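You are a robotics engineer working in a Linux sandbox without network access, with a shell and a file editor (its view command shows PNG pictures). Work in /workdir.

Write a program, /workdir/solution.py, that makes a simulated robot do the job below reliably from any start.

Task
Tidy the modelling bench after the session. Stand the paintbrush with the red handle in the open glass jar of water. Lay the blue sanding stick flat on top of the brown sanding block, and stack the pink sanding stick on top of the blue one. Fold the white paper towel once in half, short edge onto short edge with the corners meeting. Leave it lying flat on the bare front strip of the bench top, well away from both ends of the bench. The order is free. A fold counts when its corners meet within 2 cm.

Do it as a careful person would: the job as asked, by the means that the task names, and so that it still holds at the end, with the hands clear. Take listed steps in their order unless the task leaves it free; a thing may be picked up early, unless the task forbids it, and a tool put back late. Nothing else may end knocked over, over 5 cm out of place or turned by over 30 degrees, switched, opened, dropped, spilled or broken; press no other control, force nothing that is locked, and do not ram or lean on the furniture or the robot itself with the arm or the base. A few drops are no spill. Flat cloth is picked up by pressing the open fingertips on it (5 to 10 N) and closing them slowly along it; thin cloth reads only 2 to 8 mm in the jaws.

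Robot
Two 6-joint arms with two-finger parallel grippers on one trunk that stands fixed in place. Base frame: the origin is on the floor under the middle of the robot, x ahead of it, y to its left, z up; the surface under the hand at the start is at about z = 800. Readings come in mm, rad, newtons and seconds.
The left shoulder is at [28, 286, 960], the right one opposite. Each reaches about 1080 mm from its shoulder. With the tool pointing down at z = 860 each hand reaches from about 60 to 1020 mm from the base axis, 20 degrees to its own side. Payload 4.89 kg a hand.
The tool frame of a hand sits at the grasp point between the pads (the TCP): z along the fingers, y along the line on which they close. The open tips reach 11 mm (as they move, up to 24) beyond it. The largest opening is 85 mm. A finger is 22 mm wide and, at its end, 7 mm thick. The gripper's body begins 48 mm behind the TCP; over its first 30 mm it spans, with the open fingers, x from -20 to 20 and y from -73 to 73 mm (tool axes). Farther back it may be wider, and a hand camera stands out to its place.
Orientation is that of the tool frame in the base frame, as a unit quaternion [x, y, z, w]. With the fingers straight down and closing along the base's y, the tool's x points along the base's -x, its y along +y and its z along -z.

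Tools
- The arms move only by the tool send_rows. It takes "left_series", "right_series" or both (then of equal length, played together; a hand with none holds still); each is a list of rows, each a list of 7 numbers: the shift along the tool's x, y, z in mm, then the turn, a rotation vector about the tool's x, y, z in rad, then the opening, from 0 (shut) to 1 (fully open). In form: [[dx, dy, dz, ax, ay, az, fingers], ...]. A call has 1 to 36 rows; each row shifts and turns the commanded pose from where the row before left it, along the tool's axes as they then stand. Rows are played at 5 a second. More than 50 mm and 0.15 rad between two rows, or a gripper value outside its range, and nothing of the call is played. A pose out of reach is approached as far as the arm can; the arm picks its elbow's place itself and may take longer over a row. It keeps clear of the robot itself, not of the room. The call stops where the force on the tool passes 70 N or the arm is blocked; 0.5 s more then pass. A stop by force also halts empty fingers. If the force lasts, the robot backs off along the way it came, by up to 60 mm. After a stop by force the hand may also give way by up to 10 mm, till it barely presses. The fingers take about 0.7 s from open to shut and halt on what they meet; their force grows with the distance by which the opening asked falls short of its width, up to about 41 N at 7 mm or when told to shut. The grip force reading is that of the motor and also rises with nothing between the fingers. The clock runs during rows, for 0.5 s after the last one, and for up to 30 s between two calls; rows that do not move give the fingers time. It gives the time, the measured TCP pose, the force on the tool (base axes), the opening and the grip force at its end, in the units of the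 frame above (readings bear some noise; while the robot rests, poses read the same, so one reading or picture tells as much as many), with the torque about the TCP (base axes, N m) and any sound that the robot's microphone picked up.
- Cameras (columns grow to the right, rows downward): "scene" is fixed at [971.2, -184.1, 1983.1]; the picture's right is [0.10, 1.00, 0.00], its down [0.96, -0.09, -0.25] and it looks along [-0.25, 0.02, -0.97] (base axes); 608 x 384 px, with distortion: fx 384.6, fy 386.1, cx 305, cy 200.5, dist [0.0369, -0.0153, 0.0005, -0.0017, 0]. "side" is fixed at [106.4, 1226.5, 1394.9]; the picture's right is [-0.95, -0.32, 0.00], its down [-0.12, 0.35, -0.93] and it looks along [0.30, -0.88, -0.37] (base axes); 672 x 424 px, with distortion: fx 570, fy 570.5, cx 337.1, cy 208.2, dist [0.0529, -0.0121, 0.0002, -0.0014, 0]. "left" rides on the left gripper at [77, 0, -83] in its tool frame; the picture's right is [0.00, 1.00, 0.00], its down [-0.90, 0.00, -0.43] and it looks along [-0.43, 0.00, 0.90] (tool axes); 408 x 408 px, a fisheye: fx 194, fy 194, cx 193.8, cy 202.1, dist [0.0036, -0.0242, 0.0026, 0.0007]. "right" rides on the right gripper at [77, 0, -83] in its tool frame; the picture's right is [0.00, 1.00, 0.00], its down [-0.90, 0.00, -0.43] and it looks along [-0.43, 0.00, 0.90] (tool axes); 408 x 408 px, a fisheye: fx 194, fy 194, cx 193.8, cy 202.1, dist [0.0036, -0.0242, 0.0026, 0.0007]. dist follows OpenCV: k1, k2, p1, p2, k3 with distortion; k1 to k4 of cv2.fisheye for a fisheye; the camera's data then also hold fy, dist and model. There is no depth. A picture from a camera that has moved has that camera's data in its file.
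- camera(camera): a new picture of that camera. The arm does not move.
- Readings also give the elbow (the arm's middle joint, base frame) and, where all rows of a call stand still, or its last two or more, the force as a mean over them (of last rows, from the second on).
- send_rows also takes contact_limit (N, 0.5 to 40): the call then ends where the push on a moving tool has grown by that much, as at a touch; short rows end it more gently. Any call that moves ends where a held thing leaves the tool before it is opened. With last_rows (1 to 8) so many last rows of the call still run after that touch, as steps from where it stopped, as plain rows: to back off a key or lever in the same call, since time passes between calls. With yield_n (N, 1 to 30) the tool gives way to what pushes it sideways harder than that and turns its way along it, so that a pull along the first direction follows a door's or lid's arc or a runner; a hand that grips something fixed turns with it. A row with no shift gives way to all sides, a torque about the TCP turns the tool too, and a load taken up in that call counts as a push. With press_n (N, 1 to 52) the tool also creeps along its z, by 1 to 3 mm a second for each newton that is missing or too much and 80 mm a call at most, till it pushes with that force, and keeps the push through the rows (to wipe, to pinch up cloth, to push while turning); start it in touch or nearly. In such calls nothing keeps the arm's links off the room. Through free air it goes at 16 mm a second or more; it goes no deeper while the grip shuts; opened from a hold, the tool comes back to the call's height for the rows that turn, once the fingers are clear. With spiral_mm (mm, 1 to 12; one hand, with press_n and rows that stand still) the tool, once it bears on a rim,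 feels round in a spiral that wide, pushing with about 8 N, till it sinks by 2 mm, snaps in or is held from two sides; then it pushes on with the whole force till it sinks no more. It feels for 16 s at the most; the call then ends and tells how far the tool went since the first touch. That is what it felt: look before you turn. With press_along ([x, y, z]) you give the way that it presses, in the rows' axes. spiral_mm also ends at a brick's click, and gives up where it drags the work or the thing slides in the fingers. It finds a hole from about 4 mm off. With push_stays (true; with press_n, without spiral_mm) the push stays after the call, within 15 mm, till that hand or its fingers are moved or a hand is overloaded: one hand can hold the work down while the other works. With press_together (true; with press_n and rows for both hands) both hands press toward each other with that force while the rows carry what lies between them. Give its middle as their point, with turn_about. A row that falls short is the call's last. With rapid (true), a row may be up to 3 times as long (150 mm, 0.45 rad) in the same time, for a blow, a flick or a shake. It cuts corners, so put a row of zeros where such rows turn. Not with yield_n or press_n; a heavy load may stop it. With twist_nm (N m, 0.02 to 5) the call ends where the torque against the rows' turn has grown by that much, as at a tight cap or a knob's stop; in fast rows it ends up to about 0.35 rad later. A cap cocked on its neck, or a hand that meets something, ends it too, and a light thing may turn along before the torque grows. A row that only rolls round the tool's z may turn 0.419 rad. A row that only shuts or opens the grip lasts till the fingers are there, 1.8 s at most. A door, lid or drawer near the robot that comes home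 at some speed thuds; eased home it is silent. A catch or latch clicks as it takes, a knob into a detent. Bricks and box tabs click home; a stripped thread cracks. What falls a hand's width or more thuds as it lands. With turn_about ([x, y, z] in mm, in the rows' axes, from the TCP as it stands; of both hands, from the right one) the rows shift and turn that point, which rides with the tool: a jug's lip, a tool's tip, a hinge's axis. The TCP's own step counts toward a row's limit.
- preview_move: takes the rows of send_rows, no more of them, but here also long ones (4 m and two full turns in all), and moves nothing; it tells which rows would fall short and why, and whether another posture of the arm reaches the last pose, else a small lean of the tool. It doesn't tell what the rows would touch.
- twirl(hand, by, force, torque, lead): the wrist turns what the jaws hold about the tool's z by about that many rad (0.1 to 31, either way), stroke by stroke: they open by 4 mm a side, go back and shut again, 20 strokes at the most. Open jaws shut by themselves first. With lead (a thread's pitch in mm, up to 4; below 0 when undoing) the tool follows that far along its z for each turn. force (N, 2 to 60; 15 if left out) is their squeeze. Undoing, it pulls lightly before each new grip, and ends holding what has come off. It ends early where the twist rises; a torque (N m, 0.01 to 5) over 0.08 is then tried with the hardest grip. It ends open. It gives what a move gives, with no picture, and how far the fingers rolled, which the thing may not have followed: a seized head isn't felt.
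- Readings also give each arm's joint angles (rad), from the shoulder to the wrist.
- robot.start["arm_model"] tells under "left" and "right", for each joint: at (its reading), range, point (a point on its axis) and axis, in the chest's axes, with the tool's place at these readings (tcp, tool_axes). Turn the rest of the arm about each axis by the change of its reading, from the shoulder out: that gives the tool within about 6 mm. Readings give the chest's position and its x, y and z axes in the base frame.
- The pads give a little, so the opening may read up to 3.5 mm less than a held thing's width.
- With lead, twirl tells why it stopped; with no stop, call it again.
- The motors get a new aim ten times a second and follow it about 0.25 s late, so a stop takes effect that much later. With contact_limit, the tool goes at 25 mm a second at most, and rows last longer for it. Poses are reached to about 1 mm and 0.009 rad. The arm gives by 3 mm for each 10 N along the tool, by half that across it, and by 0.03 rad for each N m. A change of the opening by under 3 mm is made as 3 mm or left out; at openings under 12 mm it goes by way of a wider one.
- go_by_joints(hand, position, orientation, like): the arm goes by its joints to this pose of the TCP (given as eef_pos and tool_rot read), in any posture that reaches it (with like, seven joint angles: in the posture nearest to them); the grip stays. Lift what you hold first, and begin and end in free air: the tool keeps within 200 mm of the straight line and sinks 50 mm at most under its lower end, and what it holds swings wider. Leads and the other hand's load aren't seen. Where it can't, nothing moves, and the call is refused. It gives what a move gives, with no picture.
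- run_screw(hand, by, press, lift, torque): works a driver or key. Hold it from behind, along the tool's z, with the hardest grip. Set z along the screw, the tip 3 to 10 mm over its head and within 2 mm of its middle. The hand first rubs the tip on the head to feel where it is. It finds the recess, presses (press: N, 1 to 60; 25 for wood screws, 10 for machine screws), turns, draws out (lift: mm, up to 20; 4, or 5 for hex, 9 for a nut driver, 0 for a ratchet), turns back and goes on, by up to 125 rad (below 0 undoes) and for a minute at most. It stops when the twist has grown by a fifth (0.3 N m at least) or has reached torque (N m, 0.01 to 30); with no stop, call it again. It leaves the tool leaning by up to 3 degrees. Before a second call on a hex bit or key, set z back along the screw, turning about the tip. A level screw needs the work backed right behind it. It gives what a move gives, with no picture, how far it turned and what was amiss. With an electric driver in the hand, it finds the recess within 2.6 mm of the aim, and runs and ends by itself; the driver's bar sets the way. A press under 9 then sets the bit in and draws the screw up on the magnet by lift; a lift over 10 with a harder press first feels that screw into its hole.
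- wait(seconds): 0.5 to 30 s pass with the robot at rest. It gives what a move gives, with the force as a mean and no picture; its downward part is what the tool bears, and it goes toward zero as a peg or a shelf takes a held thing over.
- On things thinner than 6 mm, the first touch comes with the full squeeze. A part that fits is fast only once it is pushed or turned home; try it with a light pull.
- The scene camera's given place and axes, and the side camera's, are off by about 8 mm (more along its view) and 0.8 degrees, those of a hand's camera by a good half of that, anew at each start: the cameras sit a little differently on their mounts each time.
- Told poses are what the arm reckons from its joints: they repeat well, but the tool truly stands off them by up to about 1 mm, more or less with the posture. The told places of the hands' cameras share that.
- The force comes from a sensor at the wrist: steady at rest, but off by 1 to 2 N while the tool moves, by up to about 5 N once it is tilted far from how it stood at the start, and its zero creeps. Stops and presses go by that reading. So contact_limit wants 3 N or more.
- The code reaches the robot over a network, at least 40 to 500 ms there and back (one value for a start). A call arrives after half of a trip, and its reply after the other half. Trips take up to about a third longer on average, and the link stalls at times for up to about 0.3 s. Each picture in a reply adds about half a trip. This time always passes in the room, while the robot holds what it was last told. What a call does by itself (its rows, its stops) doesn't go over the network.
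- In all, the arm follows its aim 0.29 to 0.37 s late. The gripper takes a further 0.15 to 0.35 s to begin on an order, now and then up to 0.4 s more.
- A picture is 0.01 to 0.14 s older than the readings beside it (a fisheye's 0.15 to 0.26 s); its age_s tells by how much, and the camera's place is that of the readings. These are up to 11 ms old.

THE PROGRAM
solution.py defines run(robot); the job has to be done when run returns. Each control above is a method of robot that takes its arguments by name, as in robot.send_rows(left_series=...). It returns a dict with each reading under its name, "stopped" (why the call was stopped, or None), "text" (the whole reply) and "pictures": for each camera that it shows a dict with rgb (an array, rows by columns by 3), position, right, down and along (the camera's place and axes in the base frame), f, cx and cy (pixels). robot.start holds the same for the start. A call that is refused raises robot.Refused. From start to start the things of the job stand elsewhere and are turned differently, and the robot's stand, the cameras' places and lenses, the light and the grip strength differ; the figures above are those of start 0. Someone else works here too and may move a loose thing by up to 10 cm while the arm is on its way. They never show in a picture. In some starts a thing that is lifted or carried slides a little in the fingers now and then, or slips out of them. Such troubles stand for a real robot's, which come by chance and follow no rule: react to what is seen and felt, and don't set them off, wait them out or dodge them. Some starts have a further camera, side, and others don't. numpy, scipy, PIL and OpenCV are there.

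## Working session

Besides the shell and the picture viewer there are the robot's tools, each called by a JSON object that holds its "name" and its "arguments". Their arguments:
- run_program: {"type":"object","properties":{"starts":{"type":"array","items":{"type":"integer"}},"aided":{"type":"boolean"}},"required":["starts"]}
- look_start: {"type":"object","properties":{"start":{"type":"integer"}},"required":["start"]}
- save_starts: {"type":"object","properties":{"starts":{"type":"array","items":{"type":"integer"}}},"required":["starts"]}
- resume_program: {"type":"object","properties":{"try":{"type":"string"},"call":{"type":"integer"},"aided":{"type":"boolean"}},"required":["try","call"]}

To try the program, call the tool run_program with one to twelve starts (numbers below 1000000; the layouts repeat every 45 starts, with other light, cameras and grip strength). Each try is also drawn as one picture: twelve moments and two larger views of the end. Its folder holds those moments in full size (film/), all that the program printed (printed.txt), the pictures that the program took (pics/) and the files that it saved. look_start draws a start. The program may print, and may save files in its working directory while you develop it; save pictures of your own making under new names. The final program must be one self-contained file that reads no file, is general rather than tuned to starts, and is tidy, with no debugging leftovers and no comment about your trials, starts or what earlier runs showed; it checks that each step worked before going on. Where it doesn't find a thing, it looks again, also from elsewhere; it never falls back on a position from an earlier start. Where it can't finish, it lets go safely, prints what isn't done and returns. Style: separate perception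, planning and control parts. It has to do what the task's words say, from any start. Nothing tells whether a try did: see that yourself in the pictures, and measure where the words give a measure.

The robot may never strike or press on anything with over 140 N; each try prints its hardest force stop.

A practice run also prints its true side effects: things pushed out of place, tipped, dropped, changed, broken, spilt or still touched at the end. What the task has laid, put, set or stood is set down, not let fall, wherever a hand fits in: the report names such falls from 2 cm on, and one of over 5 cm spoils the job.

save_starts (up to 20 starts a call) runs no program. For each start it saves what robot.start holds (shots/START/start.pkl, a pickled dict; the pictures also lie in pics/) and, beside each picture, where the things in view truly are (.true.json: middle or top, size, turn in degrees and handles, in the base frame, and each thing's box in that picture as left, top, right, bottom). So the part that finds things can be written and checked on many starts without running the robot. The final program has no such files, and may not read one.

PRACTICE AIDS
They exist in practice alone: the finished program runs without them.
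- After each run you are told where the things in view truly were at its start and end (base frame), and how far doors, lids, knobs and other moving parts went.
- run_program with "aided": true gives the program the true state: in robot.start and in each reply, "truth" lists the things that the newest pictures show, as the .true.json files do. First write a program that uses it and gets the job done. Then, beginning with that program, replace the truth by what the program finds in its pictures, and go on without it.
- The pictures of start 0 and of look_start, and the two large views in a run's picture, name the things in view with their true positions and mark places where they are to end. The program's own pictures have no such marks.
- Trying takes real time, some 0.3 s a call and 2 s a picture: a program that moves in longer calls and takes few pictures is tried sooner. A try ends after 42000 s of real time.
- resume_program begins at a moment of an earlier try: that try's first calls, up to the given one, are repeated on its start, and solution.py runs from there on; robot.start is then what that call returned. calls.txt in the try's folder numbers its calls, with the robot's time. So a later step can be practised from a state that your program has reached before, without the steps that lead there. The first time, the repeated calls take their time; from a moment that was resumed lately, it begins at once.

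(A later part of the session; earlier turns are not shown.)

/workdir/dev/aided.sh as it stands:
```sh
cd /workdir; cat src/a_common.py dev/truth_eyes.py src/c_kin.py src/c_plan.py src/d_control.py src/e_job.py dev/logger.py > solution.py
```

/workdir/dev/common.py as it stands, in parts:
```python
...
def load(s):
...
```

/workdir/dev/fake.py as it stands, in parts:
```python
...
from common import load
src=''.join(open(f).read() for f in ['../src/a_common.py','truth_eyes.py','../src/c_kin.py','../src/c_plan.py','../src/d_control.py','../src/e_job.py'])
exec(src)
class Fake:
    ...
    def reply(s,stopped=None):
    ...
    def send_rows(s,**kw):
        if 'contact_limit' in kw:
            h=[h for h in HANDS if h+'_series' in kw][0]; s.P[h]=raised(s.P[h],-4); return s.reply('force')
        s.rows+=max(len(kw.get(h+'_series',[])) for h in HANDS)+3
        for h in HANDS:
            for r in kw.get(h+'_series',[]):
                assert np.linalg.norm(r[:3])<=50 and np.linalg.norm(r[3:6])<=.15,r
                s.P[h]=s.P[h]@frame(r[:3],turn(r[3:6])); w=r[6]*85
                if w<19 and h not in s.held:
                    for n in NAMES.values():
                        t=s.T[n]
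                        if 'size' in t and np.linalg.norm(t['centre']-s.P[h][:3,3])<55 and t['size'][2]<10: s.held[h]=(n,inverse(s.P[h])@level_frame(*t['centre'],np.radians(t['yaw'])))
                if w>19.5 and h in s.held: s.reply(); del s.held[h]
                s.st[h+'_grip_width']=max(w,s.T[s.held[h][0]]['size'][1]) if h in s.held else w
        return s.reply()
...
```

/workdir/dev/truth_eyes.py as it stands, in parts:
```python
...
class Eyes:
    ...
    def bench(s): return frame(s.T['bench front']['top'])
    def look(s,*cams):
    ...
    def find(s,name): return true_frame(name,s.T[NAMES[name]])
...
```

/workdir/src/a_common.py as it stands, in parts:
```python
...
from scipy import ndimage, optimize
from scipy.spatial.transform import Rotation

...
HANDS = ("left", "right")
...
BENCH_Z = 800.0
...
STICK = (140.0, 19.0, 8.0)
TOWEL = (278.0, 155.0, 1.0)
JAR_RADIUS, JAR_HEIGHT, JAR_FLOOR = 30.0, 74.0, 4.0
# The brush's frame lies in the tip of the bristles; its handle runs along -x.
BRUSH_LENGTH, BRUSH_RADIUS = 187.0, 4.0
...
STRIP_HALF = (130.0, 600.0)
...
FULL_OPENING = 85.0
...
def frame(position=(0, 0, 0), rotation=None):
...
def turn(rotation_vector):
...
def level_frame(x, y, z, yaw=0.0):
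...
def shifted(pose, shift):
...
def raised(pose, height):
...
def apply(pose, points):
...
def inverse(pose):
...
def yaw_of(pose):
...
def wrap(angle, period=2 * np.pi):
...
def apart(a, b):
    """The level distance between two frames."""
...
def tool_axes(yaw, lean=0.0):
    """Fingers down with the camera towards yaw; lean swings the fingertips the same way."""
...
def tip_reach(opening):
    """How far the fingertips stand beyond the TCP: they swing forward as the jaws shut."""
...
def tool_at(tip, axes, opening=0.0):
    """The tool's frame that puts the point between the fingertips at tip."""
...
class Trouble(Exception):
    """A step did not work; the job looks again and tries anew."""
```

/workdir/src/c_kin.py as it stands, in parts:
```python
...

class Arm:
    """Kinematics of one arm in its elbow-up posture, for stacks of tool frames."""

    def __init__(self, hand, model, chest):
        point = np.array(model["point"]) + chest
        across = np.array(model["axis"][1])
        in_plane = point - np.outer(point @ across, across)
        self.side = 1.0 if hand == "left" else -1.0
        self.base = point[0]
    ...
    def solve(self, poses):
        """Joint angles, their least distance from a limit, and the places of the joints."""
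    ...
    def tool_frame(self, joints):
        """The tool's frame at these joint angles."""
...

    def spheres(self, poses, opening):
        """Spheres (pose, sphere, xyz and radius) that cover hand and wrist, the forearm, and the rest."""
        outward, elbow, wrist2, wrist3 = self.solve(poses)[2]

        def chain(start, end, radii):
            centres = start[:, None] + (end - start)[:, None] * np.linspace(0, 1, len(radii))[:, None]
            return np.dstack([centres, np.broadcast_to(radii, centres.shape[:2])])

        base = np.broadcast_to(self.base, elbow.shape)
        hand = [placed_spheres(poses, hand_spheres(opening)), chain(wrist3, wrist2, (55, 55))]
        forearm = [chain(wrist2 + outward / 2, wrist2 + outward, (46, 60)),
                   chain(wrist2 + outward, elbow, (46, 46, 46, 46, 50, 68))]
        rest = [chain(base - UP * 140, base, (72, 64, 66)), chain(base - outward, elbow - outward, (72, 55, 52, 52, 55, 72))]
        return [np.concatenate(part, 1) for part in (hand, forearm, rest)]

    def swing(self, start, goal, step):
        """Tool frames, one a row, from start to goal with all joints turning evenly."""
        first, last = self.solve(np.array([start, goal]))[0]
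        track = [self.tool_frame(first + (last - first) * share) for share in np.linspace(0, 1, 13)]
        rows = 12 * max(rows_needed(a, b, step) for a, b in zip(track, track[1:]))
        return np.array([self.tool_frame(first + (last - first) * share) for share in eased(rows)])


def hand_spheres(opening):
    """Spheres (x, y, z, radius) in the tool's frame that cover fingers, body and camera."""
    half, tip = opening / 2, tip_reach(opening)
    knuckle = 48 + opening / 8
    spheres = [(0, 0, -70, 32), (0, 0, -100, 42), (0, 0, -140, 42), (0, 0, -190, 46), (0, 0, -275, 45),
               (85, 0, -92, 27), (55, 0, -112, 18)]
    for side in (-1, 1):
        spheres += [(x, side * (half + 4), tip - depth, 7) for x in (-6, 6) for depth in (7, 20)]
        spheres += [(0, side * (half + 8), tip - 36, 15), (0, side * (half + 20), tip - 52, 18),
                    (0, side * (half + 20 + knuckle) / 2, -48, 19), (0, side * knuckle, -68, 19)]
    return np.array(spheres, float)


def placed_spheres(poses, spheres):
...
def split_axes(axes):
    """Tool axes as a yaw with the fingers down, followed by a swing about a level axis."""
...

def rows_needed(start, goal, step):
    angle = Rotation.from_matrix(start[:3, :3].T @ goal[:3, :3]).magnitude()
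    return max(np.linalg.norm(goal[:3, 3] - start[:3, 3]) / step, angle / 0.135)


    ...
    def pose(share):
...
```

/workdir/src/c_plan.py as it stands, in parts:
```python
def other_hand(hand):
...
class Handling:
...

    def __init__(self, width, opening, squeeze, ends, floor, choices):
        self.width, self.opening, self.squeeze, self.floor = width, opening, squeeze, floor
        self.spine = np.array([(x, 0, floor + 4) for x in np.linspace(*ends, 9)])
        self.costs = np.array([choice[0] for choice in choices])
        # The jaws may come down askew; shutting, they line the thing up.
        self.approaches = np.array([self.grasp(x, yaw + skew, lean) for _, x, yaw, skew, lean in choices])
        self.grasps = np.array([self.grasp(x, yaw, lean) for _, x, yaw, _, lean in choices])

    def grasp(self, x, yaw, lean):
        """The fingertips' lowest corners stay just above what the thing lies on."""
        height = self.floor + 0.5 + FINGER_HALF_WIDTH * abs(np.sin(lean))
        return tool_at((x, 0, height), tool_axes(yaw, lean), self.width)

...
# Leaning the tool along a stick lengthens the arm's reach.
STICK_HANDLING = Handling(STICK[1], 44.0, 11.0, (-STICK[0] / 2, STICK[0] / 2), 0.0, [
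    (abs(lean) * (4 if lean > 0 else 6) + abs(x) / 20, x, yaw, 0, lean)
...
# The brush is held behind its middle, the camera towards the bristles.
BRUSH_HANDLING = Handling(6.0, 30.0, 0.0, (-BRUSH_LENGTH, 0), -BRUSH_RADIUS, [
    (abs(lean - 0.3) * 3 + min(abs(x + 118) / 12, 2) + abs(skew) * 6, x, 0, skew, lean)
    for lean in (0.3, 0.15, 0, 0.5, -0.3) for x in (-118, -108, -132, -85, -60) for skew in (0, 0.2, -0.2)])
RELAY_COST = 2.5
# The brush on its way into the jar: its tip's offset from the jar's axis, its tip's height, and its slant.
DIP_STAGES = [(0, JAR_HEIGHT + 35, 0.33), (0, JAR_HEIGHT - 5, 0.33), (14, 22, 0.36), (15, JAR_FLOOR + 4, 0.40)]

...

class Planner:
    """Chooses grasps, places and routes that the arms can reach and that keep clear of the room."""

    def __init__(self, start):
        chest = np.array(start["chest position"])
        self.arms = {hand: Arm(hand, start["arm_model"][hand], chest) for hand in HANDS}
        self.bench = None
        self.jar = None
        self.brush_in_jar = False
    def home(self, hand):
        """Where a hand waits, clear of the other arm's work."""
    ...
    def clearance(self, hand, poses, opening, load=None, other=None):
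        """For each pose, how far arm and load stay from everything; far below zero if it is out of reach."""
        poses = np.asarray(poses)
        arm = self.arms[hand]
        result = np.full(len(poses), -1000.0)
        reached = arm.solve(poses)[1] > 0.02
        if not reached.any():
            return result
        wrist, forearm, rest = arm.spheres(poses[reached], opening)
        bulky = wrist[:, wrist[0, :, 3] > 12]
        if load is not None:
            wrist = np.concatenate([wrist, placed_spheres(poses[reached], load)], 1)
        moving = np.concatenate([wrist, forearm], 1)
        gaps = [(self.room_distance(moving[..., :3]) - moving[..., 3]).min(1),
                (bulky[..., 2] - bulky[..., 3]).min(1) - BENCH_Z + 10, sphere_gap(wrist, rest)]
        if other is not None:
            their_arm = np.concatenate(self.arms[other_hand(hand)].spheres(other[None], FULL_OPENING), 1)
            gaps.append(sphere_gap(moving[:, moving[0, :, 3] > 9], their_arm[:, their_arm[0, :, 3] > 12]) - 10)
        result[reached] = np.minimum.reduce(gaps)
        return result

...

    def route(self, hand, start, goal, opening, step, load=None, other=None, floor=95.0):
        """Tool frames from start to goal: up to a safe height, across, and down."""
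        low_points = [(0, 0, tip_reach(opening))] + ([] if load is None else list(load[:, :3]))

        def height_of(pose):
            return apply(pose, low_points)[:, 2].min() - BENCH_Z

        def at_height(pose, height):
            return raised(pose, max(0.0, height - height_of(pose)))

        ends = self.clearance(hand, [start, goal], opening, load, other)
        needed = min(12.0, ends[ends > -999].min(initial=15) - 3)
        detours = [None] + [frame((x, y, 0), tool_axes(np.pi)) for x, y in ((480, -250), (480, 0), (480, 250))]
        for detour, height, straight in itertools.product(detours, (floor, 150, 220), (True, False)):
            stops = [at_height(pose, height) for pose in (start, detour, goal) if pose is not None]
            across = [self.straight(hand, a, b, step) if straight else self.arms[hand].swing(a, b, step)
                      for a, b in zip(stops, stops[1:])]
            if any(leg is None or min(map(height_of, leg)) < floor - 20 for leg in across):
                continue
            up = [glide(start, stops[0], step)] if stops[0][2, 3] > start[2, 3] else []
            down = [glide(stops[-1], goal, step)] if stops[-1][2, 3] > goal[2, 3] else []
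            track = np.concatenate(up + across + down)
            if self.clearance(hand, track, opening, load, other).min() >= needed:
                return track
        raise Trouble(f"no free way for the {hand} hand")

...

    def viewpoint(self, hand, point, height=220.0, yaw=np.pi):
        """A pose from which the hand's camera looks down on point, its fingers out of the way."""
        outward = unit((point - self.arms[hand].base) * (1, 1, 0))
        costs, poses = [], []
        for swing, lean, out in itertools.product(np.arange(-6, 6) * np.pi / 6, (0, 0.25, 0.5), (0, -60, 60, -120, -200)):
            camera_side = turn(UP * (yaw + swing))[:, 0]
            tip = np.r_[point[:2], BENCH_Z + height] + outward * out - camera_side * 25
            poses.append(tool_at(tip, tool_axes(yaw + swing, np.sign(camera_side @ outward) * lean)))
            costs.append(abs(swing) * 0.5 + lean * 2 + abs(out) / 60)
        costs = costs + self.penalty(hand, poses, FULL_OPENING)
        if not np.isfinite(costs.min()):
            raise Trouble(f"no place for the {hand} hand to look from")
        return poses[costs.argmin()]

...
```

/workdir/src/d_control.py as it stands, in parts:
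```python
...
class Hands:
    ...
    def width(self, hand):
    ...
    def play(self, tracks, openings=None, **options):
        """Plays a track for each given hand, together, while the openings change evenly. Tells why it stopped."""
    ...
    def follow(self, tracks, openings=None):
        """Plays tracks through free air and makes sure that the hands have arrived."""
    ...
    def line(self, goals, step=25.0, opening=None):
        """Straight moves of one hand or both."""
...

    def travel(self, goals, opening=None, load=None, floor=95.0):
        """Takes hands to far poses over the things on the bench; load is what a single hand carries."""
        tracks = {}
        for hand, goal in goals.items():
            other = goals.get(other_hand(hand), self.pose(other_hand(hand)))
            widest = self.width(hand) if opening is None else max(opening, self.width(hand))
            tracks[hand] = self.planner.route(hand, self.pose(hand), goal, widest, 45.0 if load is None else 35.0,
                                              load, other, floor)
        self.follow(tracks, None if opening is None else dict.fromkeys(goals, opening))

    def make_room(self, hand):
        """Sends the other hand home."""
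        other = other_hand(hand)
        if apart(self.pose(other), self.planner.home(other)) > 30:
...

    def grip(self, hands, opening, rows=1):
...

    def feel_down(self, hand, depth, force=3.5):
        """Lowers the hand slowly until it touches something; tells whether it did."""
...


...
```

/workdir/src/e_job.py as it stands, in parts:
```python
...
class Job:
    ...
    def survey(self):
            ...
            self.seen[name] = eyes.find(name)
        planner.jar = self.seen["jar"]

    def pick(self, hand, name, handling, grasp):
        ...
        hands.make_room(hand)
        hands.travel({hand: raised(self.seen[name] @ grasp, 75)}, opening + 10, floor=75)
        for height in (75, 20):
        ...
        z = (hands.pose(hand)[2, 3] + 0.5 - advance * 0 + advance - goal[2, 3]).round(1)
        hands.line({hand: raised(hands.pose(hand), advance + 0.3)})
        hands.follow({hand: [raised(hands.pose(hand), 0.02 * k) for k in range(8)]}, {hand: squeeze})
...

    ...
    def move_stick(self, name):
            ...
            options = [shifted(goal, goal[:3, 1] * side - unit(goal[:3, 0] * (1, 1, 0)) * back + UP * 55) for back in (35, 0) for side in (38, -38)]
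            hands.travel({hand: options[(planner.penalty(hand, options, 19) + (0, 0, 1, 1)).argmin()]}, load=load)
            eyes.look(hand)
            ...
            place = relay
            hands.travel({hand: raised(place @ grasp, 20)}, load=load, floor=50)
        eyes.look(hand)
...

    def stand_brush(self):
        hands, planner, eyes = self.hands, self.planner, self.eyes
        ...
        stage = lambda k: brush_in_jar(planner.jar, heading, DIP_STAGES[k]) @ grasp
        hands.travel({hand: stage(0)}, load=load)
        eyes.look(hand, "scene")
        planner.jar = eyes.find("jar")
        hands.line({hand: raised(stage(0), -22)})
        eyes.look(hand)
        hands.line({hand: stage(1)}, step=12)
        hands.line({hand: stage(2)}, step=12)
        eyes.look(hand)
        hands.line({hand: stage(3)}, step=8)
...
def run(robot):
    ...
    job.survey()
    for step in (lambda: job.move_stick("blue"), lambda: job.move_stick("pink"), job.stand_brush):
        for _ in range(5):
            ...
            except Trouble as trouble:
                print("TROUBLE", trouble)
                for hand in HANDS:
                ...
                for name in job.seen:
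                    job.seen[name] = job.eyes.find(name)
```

```bash
cd /workdir; python3 - <<'E'
s=open('src/c_kin.py').read()
a=s.index('    def swing(self'); b=s.index('    def spheres(') 
s=s.replace(s[s.index('    def swing(self'):s.index('def hand_spheres')],'''    def swing(self, start, goal):
        """A path from start to goal with all joints turning evenly."""
        first, last = self.solve(np.array([start, goal]))[0]
        return np.array([self.tool_frame(first + (last - first) * share) for share in PATH_SHARES])


''')
s=s[:s.index('def rows_needed')]+'''def blend(start, goal, corners=(), winding=0):
    """A path from start to goal by way of corners; winding adds whole turns about the vertical."""
    (yaw0, swing0), (yaw1, swing1) = split_axes(start[:3, :3]), split_axes(goal[:3, :3])
    yaw = wrap(yaw1 - yaw0) + 2 * np.pi * winding
    stops = np.array([start[:3, 3], *corners, goal[:3, 3]])
    way = np.r_[0, np.cumsum(np.linalg.norm(np.diff(stops, axis=0), axis=1) + 1e-6)]
    places = np.column_stack([np.interp(PATH_SHARES * way[-1], way, column) for column in stops.T])
    return np.array([frame(place, tool_axes(yaw0 + yaw * share) @ turn(swing0 + (swing1 - swing0) * share))
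                     for place, share in zip(places, PATH_SHARES)])


def in_rows(path, step):
    """Frames, one a row and at most step apart, that follow a path; they speed up and slow down gently."""
    turns = Rotation.from_matrix(path[:, :3, :3])
    lengths = np.maximum(np.linalg.norm(np.diff(path[:, :3, 3], axis=0), axis=1) / step,
                         (turns[:-1].inv() * turns[1:]).magnitude() / ROW_TURN)
    way = np.r_[0, np.cumsum(lengths + 1e-9)]
    for count in itertools.count(1):
        speed = np.minimum(np.minimum(np.arange(count), np.arange(count)[::-1]) + 1, 3.0)
        if speed.sum() / speed.max() >= way[-1] and count >= min(2 * way[-1], 5):
            break
    marks = np.minimum(np.cumsum(speed) / speed.sum(), 1) * way[-1]
    places = np.column_stack([np.interp(marks, way, column) for column in path[:, :3, 3].T])
    return np.array([frame(place, axes) for place, axes in zip(places, Slerp(way, turns)(marks).as_matrix())])


def glide(start, goal, step):
    """The rows of a straight move."""
    return in_rows(blend(start, goal), step)


'''
s=s.replace('''class Arm:''','''PATH_SHARES = np.linspace(0, 1, 41)
ROW_TURN = 0.135


class Arm:''')
open('src/c_kin.py','w').write(s)
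s=open('src/a_common.py').read()
s=s.replace('import Rotation','import Rotation, Slerp')
open('src/a_common.py','w').write(s)

s=open('src/c_plan.py').read()
s=s.replace(s[s.index('    def route(self'):s.index('    def viewpoint(')],'''    def route(self, hand, start, goal, opening, load=None, other=None):
        """The rows from start to goal: up to a safe height, across, and down."""
        step = 45.0 if load is None else 35.0
        ends = self.clearance(hand, [start, goal], opening, load, other)
        needed = min(12.0, ends[ends > -999].min(initial=15) - 3)
        for across in self.crossings(hand, start, goal, opening, load):
            spin = self.arms[hand].solve(across)[0][:, 5]
            if np.abs(np.diff(spin)).max() > 1.0:
                continue
            legs = [blend(start, across[0]), across, blend(across[-1], goal)]
            if min(self.clearance(hand, leg, opening, load, other).min() for leg in legs) >= needed:
                return np.concatenate([in_rows(leg, step) for leg in legs if np.abs(leg - leg[0]).max() > 1e-3])
        raise Trouble(f"no free way for the {hand} hand")

    def crossings(self, hand, start, goal, opening, load):
        """Paths from above start to above goal, the best first. A load goes low over the bare strip if it can."""
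        low_points = np.array([(0, 0, tip_reach(opening), 0)] if load is None else load)

        def lifted(path, extra, may_go_low=False):
            points = placed_spheres(path, low_points)[..., :3]
            floor = self.carrying_height(points) if may_go_low else SAFE_HEIGHT
            height = path[:, 2, 3] + np.maximum(BENCH_Z + floor + extra - points[..., 2], 0).max(1)
            height = ndimage.uniform_filter1d(ndimage.maximum_filter1d(height, 5, mode="nearest"), 5, mode="nearest")
            return np.array([raised(pose, z - pose[2, 3]) for pose, z in zip(path, height)])

        def lane(x):
            return [np.r_[x, end[1:3, 3]] for end in (start, goal)]

        windings = (0, 1, -1)
        if load is not None and abs(start[1, 3] - goal[1, 3]) > 120:
            for x, winding in itertools.product((50, 0, 100), windings):
                yield lifted(blend(start, goal, lane(self.bench[0, 3] + x), winding), 0, True)
        for extra in (0, 55, 125):
            for winding in windings:
                yield lifted(blend(start, goal, (), winding), extra, load is not None)
            yield lifted(self.arms[hand].swing(start, goal), extra)
            for x, winding in itertools.product((480, 580), windings):
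                yield lifted(blend(start, goal, lane(x), winding), extra)

    def carrying_height(self, points):
        """How high above the bench these points of a load have to be."""
        on_bench = apply(inverse(self.bench), points)
        heights = np.where(on_bench[..., 0] < STRIP_HALF[0] + 20, 35.0, 62.0)
        near_jar = self.jar is None or np.linalg.norm((points - self.jar[:3, 3])[..., :2], axis=-1) < 120
        return np.where(near_jar, SAFE_HEIGHT, heights)

''')
s=s.replace("RELAY_COST = 2.5","RELAY_COST = 2.5\nSAFE_HEIGHT = 95.0")
s=s.replace('''class Planner:''','''PINCH_OPENING = 52.0
PINCH_INSET = 16.0   # from the towel's long edges
PINCH_AIM = -3.5     # along the towel: the half that ends on top loses less length in the fold


def towel_grips(crease, height, opening=0.0, lean=0.0):
    """Each hand's pose with its fingertips above the frame crease, closing along its x, the camera outward."""
    poses = {}
    for hand, side in zip(HANDS, (1, -1)):
        axes = turn((0, lean, 0)) @ tool_axes(side * np.pi / 2)
        poses[hand] = crease @ tool_at((0, side * (TOWEL[1] / 2 - PINCH_INSET), height), axes, opening)
    return poses


def fold_paths(place):
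    """Each hand's path that lays the towel, hanging by its middle, down as a folded sheet around place."""
    hang = (TOWEL[0] - PINCH_OPENING) / 2 + 15
    grips = [towel_grips(place @ frame((130 * share - 86, 0, 0)), hang + (8 - hang) * share, lean=0.7 * share)
             for share in PATH_SHARES]
    return {hand: np.array([grip[hand] for grip in grips]) for hand in HANDS}


class Planner:''')
s=s.replace("""        height = self.floor + 0.5 + FINGER""","""        height = self.floor + self.spare + FINGER""")
s=s.replace("def __init__(self, width, opening, squeeze, ends, floor, choices):\n        self.width, self.opening, self.squeeze, self.floor = width, opening, squeeze, floor","def __init__(self, width, opening, squeeze, ends, floor, spare, choices):\n        self.width, self.opening, self.squeeze, self.floor, self.spare = width, opening, squeeze, floor, spare")
s=s.replace("(-STICK[0] / 2, STICK[0] / 2), 0.0, [","(-STICK[0] / 2, STICK[0] / 2), 0.0, 1.5, [").replace("-BRUSH_RADIUS, [","-BRUSH_RADIUS, 0.4, [")
s=s.replace("(15, JAR_FLOOR + 4, 0.40)]","(14, JAR_FLOOR + 3, 0.38)]").replace("(14, 22, 0.36)","(12, 22, 0.36)")
open('src/c_plan.py','w').write(s)
s=open('src/a_common.py').read()
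s=s.replace("30.0, 74.0, 4.0","30.0, 74.0, 3.0")
open('src/a_common.py','w').write(s)

s=open('src/d_control.py').read()
s=s.replace("def travel(self, goals, opening=None, load=None, floor=95.0):","def travel(self, goals, opening=None, load=None):")
s=s.replace("""widest, 45.0 if load is None else 35.0,
                                              load, other, floor)""","widest, load, other)")
s=s.replace('''    def feel_down(''','''    def pinch(self):
        """Both hands press their open fingertips on the cloth under them and shut them slowly."""
        for rows, opening in ((6, PINCH_OPENING), (12, 0.0)):
            tracks = {hand: [self.pose(hand) @ frame((0.025 * row * (opening == 0), 0, 0)) for row in range(1, rows + 1)]
                      for hand in HANDS}
            stopped = self.play(tracks, dict.fromkeys(HANDS, opening), press_n=8.0)
            if stopped:
                raise Trouble(stopped)

    def feel_down(''')
open('src/d_control.py','w').write(s)

s=open('src/e_job.py').read()
s=s.replace("opening + 10, floor=75)","opening + 10)").replace(", load=load, floor=50)",", load=load)").replace("advance + 0.3)","advance + handling.spare)")
s=s.replace("""        hands.travel({hand: stage(0)}, load=load)
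        eyes.look(hand, "scene")
        planner.jar = eyes.find("jar")
""","""        hands.travel({hand: stage(0)}, load=load)
        eyes.look(hand, "scene")
        planner.jar = eyes.find("jar")
        if apart(hands.pose(hand), stage(0)) > 10:
            print("jar moved")
            hands.travel({hand: stage(0)}, load=load)
            eyes.look(hand)
""")
s=s.replace('''    def stand_brush(self):''','''    def fold_towel(self):
        hands, planner, eyes = self.hands, self.planner, self.eyes
        crease = lambda: self.seen["towel"] @ frame((PINCH_AIM, 0, 0))
        hands.travel(towel_grips(crease(), 130), PINCH_OPENING)
        for height in (130, 35):
            if height < 130:
                hands.line(towel_grips(crease(), height, PINCH_OPENING))
            eyes.look(*HANDS)
            before, self.seen["towel"] = self.seen["towel"], eyes.find("towel")
            if apart(before, self.seen["towel"]) > 15:
                raise Trouble("the towel has moved")
        hands.line(towel_grips(crease(), 8, PINCH_OPENING), step=12)
        hands.pinch()
        print("pinch", hands.width("left"), hands.width("right"))
        place = level_frame(planner.bench[0, 3], crease()[1, 3], BENCH_Z, yaw_of(crease()))
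        paths = fold_paths(place)
        hands.line({hand: raised(hands.pose(hand), paths[hand][0][2, 3] - hands.pose(hand)[2, 3]) for hand in HANDS}, step=17)
        hands.line({hand: path[0] for hand, path in paths.items()}, step=17)
        eyes.look(*HANDS)
        hands.follow({hand: in_rows(path, 8) for hand, path in paths.items()})
        hands.grip(HANDS, 14)
        hands.line({hand: shifted(path[-1], place[:3, :3] @ (30, 0, 22)) for hand, path in paths.items()}, step=10)
        hands.line(towel_grips(place, 130), step=35, opening=70)
        eyes.look(*HANDS, "scene")
        t = eyes.T["paper towel"]
        c = np.array(t["own_corners"])
        print("fold", (c[1] - c[0])[:2], (c[2] - c[3])[:2], (c[0] - planner.bench[:3, 3]), t["top_z"], t["lies_open"])
        hands.travel({hand: planner.home(hand) for hand in HANDS})
        return True

    def stand_brush(self):''')
s=s.replace('job.move_stick("pink"), job.stand_brush','job.move_stick("pink"), job.fold_towel, job.stand_brush')
s=s.replace('''        planner.jar = self.seen["jar"]
''','''        planner.jar = self.seen["jar"]
''').replace('''                    job.seen[name] = job.eyes.find(name)
''','''                    job.seen[name] = job.eyes.find(name)
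                job.planner.jar = job.seen["jar"]
''').replace('print("TROUBLE", trouble)','print("TROUBLE", str(trouble)[:75])')
open('src/e_job.py','w').write(s)
s=open('dev/fake.py').read()
s=s.replace("        if 'contact_limit' in kw:","        if 'press_n' in kw: return s.reply()\n        if 'contact_limit' in kw:")
s=s.replace("if w<19 and h not in s.held:","if w<19 and h not in s.held and len(kw)==1:")
open('dev/fake.py','w').write(s)
E
cd dev; python3 fake.py $(seq 0 44) | cut -c1-200
```

```text
0 0.8s sim 170s blue r direct 0.30 0 | pink l relay 0.00 0 | pink r direct 0.30 0 | brush r direct 0.00 0.30 -117
1 0.7s sim 130s blue r direct 0.15 0 | pink r direct -0.30 0 | brush r direct 0.00 0.30 -117
2 0.8s sim 131s blue r direct 0.00 0 | pink r direct 0.15 0 | brush r direct 0.00 0.30 -117
3 0.7s sim 128s blue l direct 0.45 0 | pink r direct 0.00 0 | brush r direct 0.00 0.30 -117
4 0.9s sim 171s blue r direct 0.00 0 | pink l relay 0.00 0 | pink r direct 0.00 0 | brush r direct 0.00 0.30 -117
5 0.7s sim 133s blue r direct 0.45 0 | pink r direct 0.00 0 | brush r direct 0.00 0.30 -117
6 0.6s sim 135s blue r direct 0.45 0 | pink r direct -0.30 -29 | brush r direct 0.00 0.30 -117
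7 0.8s sim 166s blue r direct 0.45 0 | pink l relay 0.00 0 | pink r direct 0.00 0 | brush r direct 0.00 0.15 -117
8 0.7s sim 133s blue r direct 0.00 15 | pink r direct 0.30 0 | brush r direct 0.00 0.30 -117
9 1.5s sim 113s blue r direct 0.00 0 | pink l direct 0.30 0 | TROUBLE no free way for the left hand | TROUBLE no free way for the left hand | TROUBLE no free way for the left hand | TROUBLE no free wa
10 1.6s sim 108s blue l direct 0.00 0 | pink l direct 0.00 0 | TROUBLE no free way for the left hand | TROUBLE no free way for the left hand | TROUBLE no free way for the left hand | TROUBLE no free w
11 0.7s sim 171s blue r direct 0.45 -14 | pink l relay 0.00 0 | pink r direct 0.45 -14 | brush r direct 0.00 0.30 -117
12 0.8s sim 124s blue r direct 0.00 0 | pink r direct 0.15 0 | brush r direct 0.00 0.30 -117
13 1.0s sim 159s blue l relay 0.00 0 | blue r direct 0.00 0 | pink r direct 0.00 0 | brush r direct 0.00 0.30 -117
14 1.0s sim 161s blue l relay 0.00 0 | blue r direct 0.00 0 | pink r direct 0.30 0 | brush r direct 0.00 0.30 -117
15 0.8s sim 170s blue l relay 0.00 0 | blue r direct 0.45 14 | pink r direct 0.45 -14 | brush r direct 0.00 0.30 -117
16 1.0s sim 149s blue l relay 0.00 0 | blue r direct 0.00 0 | pink r direct 0.00 0 | brush r direct 0.00 0.30 -117
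17 1.0s sim 165s blue l relay 0.00 0 | blue r direct 0.00 0 | pink r direct 0.15 0 | brush r direct 0.00 0.30 -117
18 0.8s sim 169s blue l relay 0.00 0 | blue r direct 0.30 0 | pink r direct 0.30 0 | brush r direct 0.20 0.30 -117
19 0.8s sim 169s blue r direct 0.30 0 | pink l relay 0.00 0 | pink r direct 0.30 0 | brush r direct 0.00 0.30 -117
20 0.6s sim 139s blue r direct 0.45 -14 | pink r direct 0.45 -29 | brush r direct 0.00 0.30 -117
21 1.5s sim 114s blue l direct 0.45 0 | pink l direct 0.45 0 | TROUBLE no free way for the left hand | TROUBLE no free way for the left hand | TROUBLE no free way for the left hand | TROUBLE no free w
22 0.8s sim 155s blue l relay 0.00 0 | blue r direct 0.30 0 | pink r direct 0.30 0 | brush r direct 0.00 0.30 -117
23 0.7s sim 141s blue r direct 0.45 0 | pink r direct 0.15 0 | brush r direct 0.00 0.30 -117
24 0.6s sim 129s blue r direct 0.45 0 | pink r direct 0.45 0 | brush r direct 0.00 0.30 -117
25 1.6s sim 120s blue l direct 0.15 0 | pink l direct 0.15 0 | TROUBLE no free way for the left hand | TROUBLE no free way for the left hand | TROUBLE no free way for the left hand | TROUBLE no free w
26 1.7s sim 135s blue l direct 0.45 0 | pink l direct 0.30 0 | TROUBLE no free way for the left hand | TROUBLE no free way for the left hand | TROUBLE no free way for the left hand | TROUBLE no free w
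27 0.7s sim 137s blue r direct 0.30 0 | pink r direct -0.30 0 | brush r direct 0.00 0.30 -117
28 0.8s sim 130s blue r direct 0.45 0 | pink r direct 0.00 0 | brush r direct 0.00 0.15 -117
29 0.9s sim 150s blue l relay 0.00 0 | blue r direct 0.00 0 | pink r direct 0.00 0 | brush r direct 0.00 0.50 -117
30 0.9s sim 126s blue l direct 0.00 0 | pink l direct 0.30 0 | brush r direct 0.00 0.00 -118
31 0.8s sim 132s blue r direct 0.00 0 | pink r direct 0.00 0 | brush r direct 0.00 0.30 -117
32 1.6s sim 112s blue l direct 0.00 0 | pink l direct 0.00 0 | TROUBLE no free way for the left hand | TROUBLE no free way for the left hand | TROUBLE no free way for the left hand | TROUBLE no free w
33 0.8s sim 131s blue l direct 0.30 0 | pink r direct 0.00 0 | brush r direct 0.00 0.30 -117
34 0.8s sim 152s blue r direct 0.00 0 | pink l relay 0.00 0 | pink r direct 0.00 0 | brush r direct 0.00 0.30 -117
35 0.8s sim 152s blue r direct 0.00 0 | pink l relay 0.00 0 | pink r direct 0.00 0 | brush r direct 0.00 0.30 -117
36 0.6s sim 127s blue r direct 0.30 0 | pink r direct 0.30 0 | brush r direct 0.00 0.30 -117
37 1.5s sim 114s blue l direct 0.15 0 | pink l direct 0.15 0 | TROUBLE no free way for the left hand | TROUBLE no free way for the left hand | TROUBLE no free way for the left hand | TROUBLE no free w
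38 0.8s sim 172s blue r direct 0.45 0 | pink l relay 0.00 0 | pink r direct 0.00 0 | brush r direct 0.00 0.00 -118
39 0.9s sim 153s blue l relay 0.00 0 | blue r direct 0.00 0 | pink r direct 0.00 0 | brush r direct 0.00 0.30 -117
40 0.7s sim 134s blue l direct 0.45 0 | pink r direct 0.00 0 | brush r direct 0.00 0.30 -117
41 0.7s sim 150s blue l relay 0.00 0 | blue r direct 0.45 0 | pink r direct 0.45 0 | brush r direct 0.00 0.30 -117
42 0.7s sim 124s blue r direct 0.30 0 | pink r direct 0.00 0 | brush r direct 0.00 0.30 -117
43 1.0s sim 152s blue l relay 0.00 0 | blue r direct 0.00 0 | pink r direct 0.45 0 | brush r direct 0.00 0.30 -117
44 0.7s sim 129s blue r direct 0.30 0 | pink r direct 0.00 0 | brush r direct 0.00 0.30 -117
```

```bash
cd /workdir; python3 - <<'E'
s=open('src/c_plan.py').read()
s=s.replace('''    def route(self, hand''','''    def routes(self, starts, goals, opening, load=None):
        """Moves, each with the rows of one hand or both, that take the hands to their goals."""
        if len(goals) == 2:
            together = {hand: self.route(hand, starts[hand], goals[hand], opening) for hand in HANDS}
            rows = np.arange(max(map(len, together.values())))
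            left, right = (track[np.minimum(rows, len(track) - 1)] for track in together.values())
            if self.clearance("left", left, opening, other=right).min() > -5:
                return [together]
        for order in itertools.permutations(goals):
            poses, moves = dict(starts), []
            try:
                for hand in order:
                    moves.append({hand: self.route(hand, poses[hand], goals[hand], opening, load, poses[other_hand(hand)])})
                    poses[hand] = goals[hand]
                return moves
            except Trouble:
                continue
        raise Trouble("there is no free way for the " + " and the ".join(goals) + " hand")

    def route(self, hand''')
s=s.replace("their_arm = np.concatenate(self.arms[other_hand(hand)].spheres(other[None], FULL_OPENING), 1)","others = other[reached] if other.ndim == 3 else other[None]\n            their_arm = np.concatenate(self.arms[other_hand(hand)].spheres(others, FULL_OPENING), 1)")
s=s.replace("return np.concatenate([in_rows(leg, step) for leg in legs if np.abs(leg - leg[0]).max() > 1e-3])","moving = [leg for leg in legs if np.abs(leg - leg[0]).max() > 1e-3] or legs[:1]\n                return np.concatenate([in_rows(leg, step) for leg in moving])")
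open('src/c_plan.py','w').write(s)
s=open('src/d_control.py').read()
s=s.replace(s[s.index("        tracks = {}\n        for hand, goal in goals.items():"):s.index("    def make_room")],'''        widest = max([opening or 0.0] + [self.width(hand) for hand in goals])
        for tracks in self.planner.routes({hand: self.pose(hand) for hand in HANDS}, goals, widest, load):
            self.follow(tracks, None if opening is None else dict.fromkeys(tracks, opening))

''')
open('src/d_control.py','w').write(s)
E
cd dev; python3 fake.py $(seq 0 44) | grep TROUB | cut -c1-200
```

```text
(no output)
```

```bash
cd /workdir; sh dev/aided.sh
```

```text
(no output)
```

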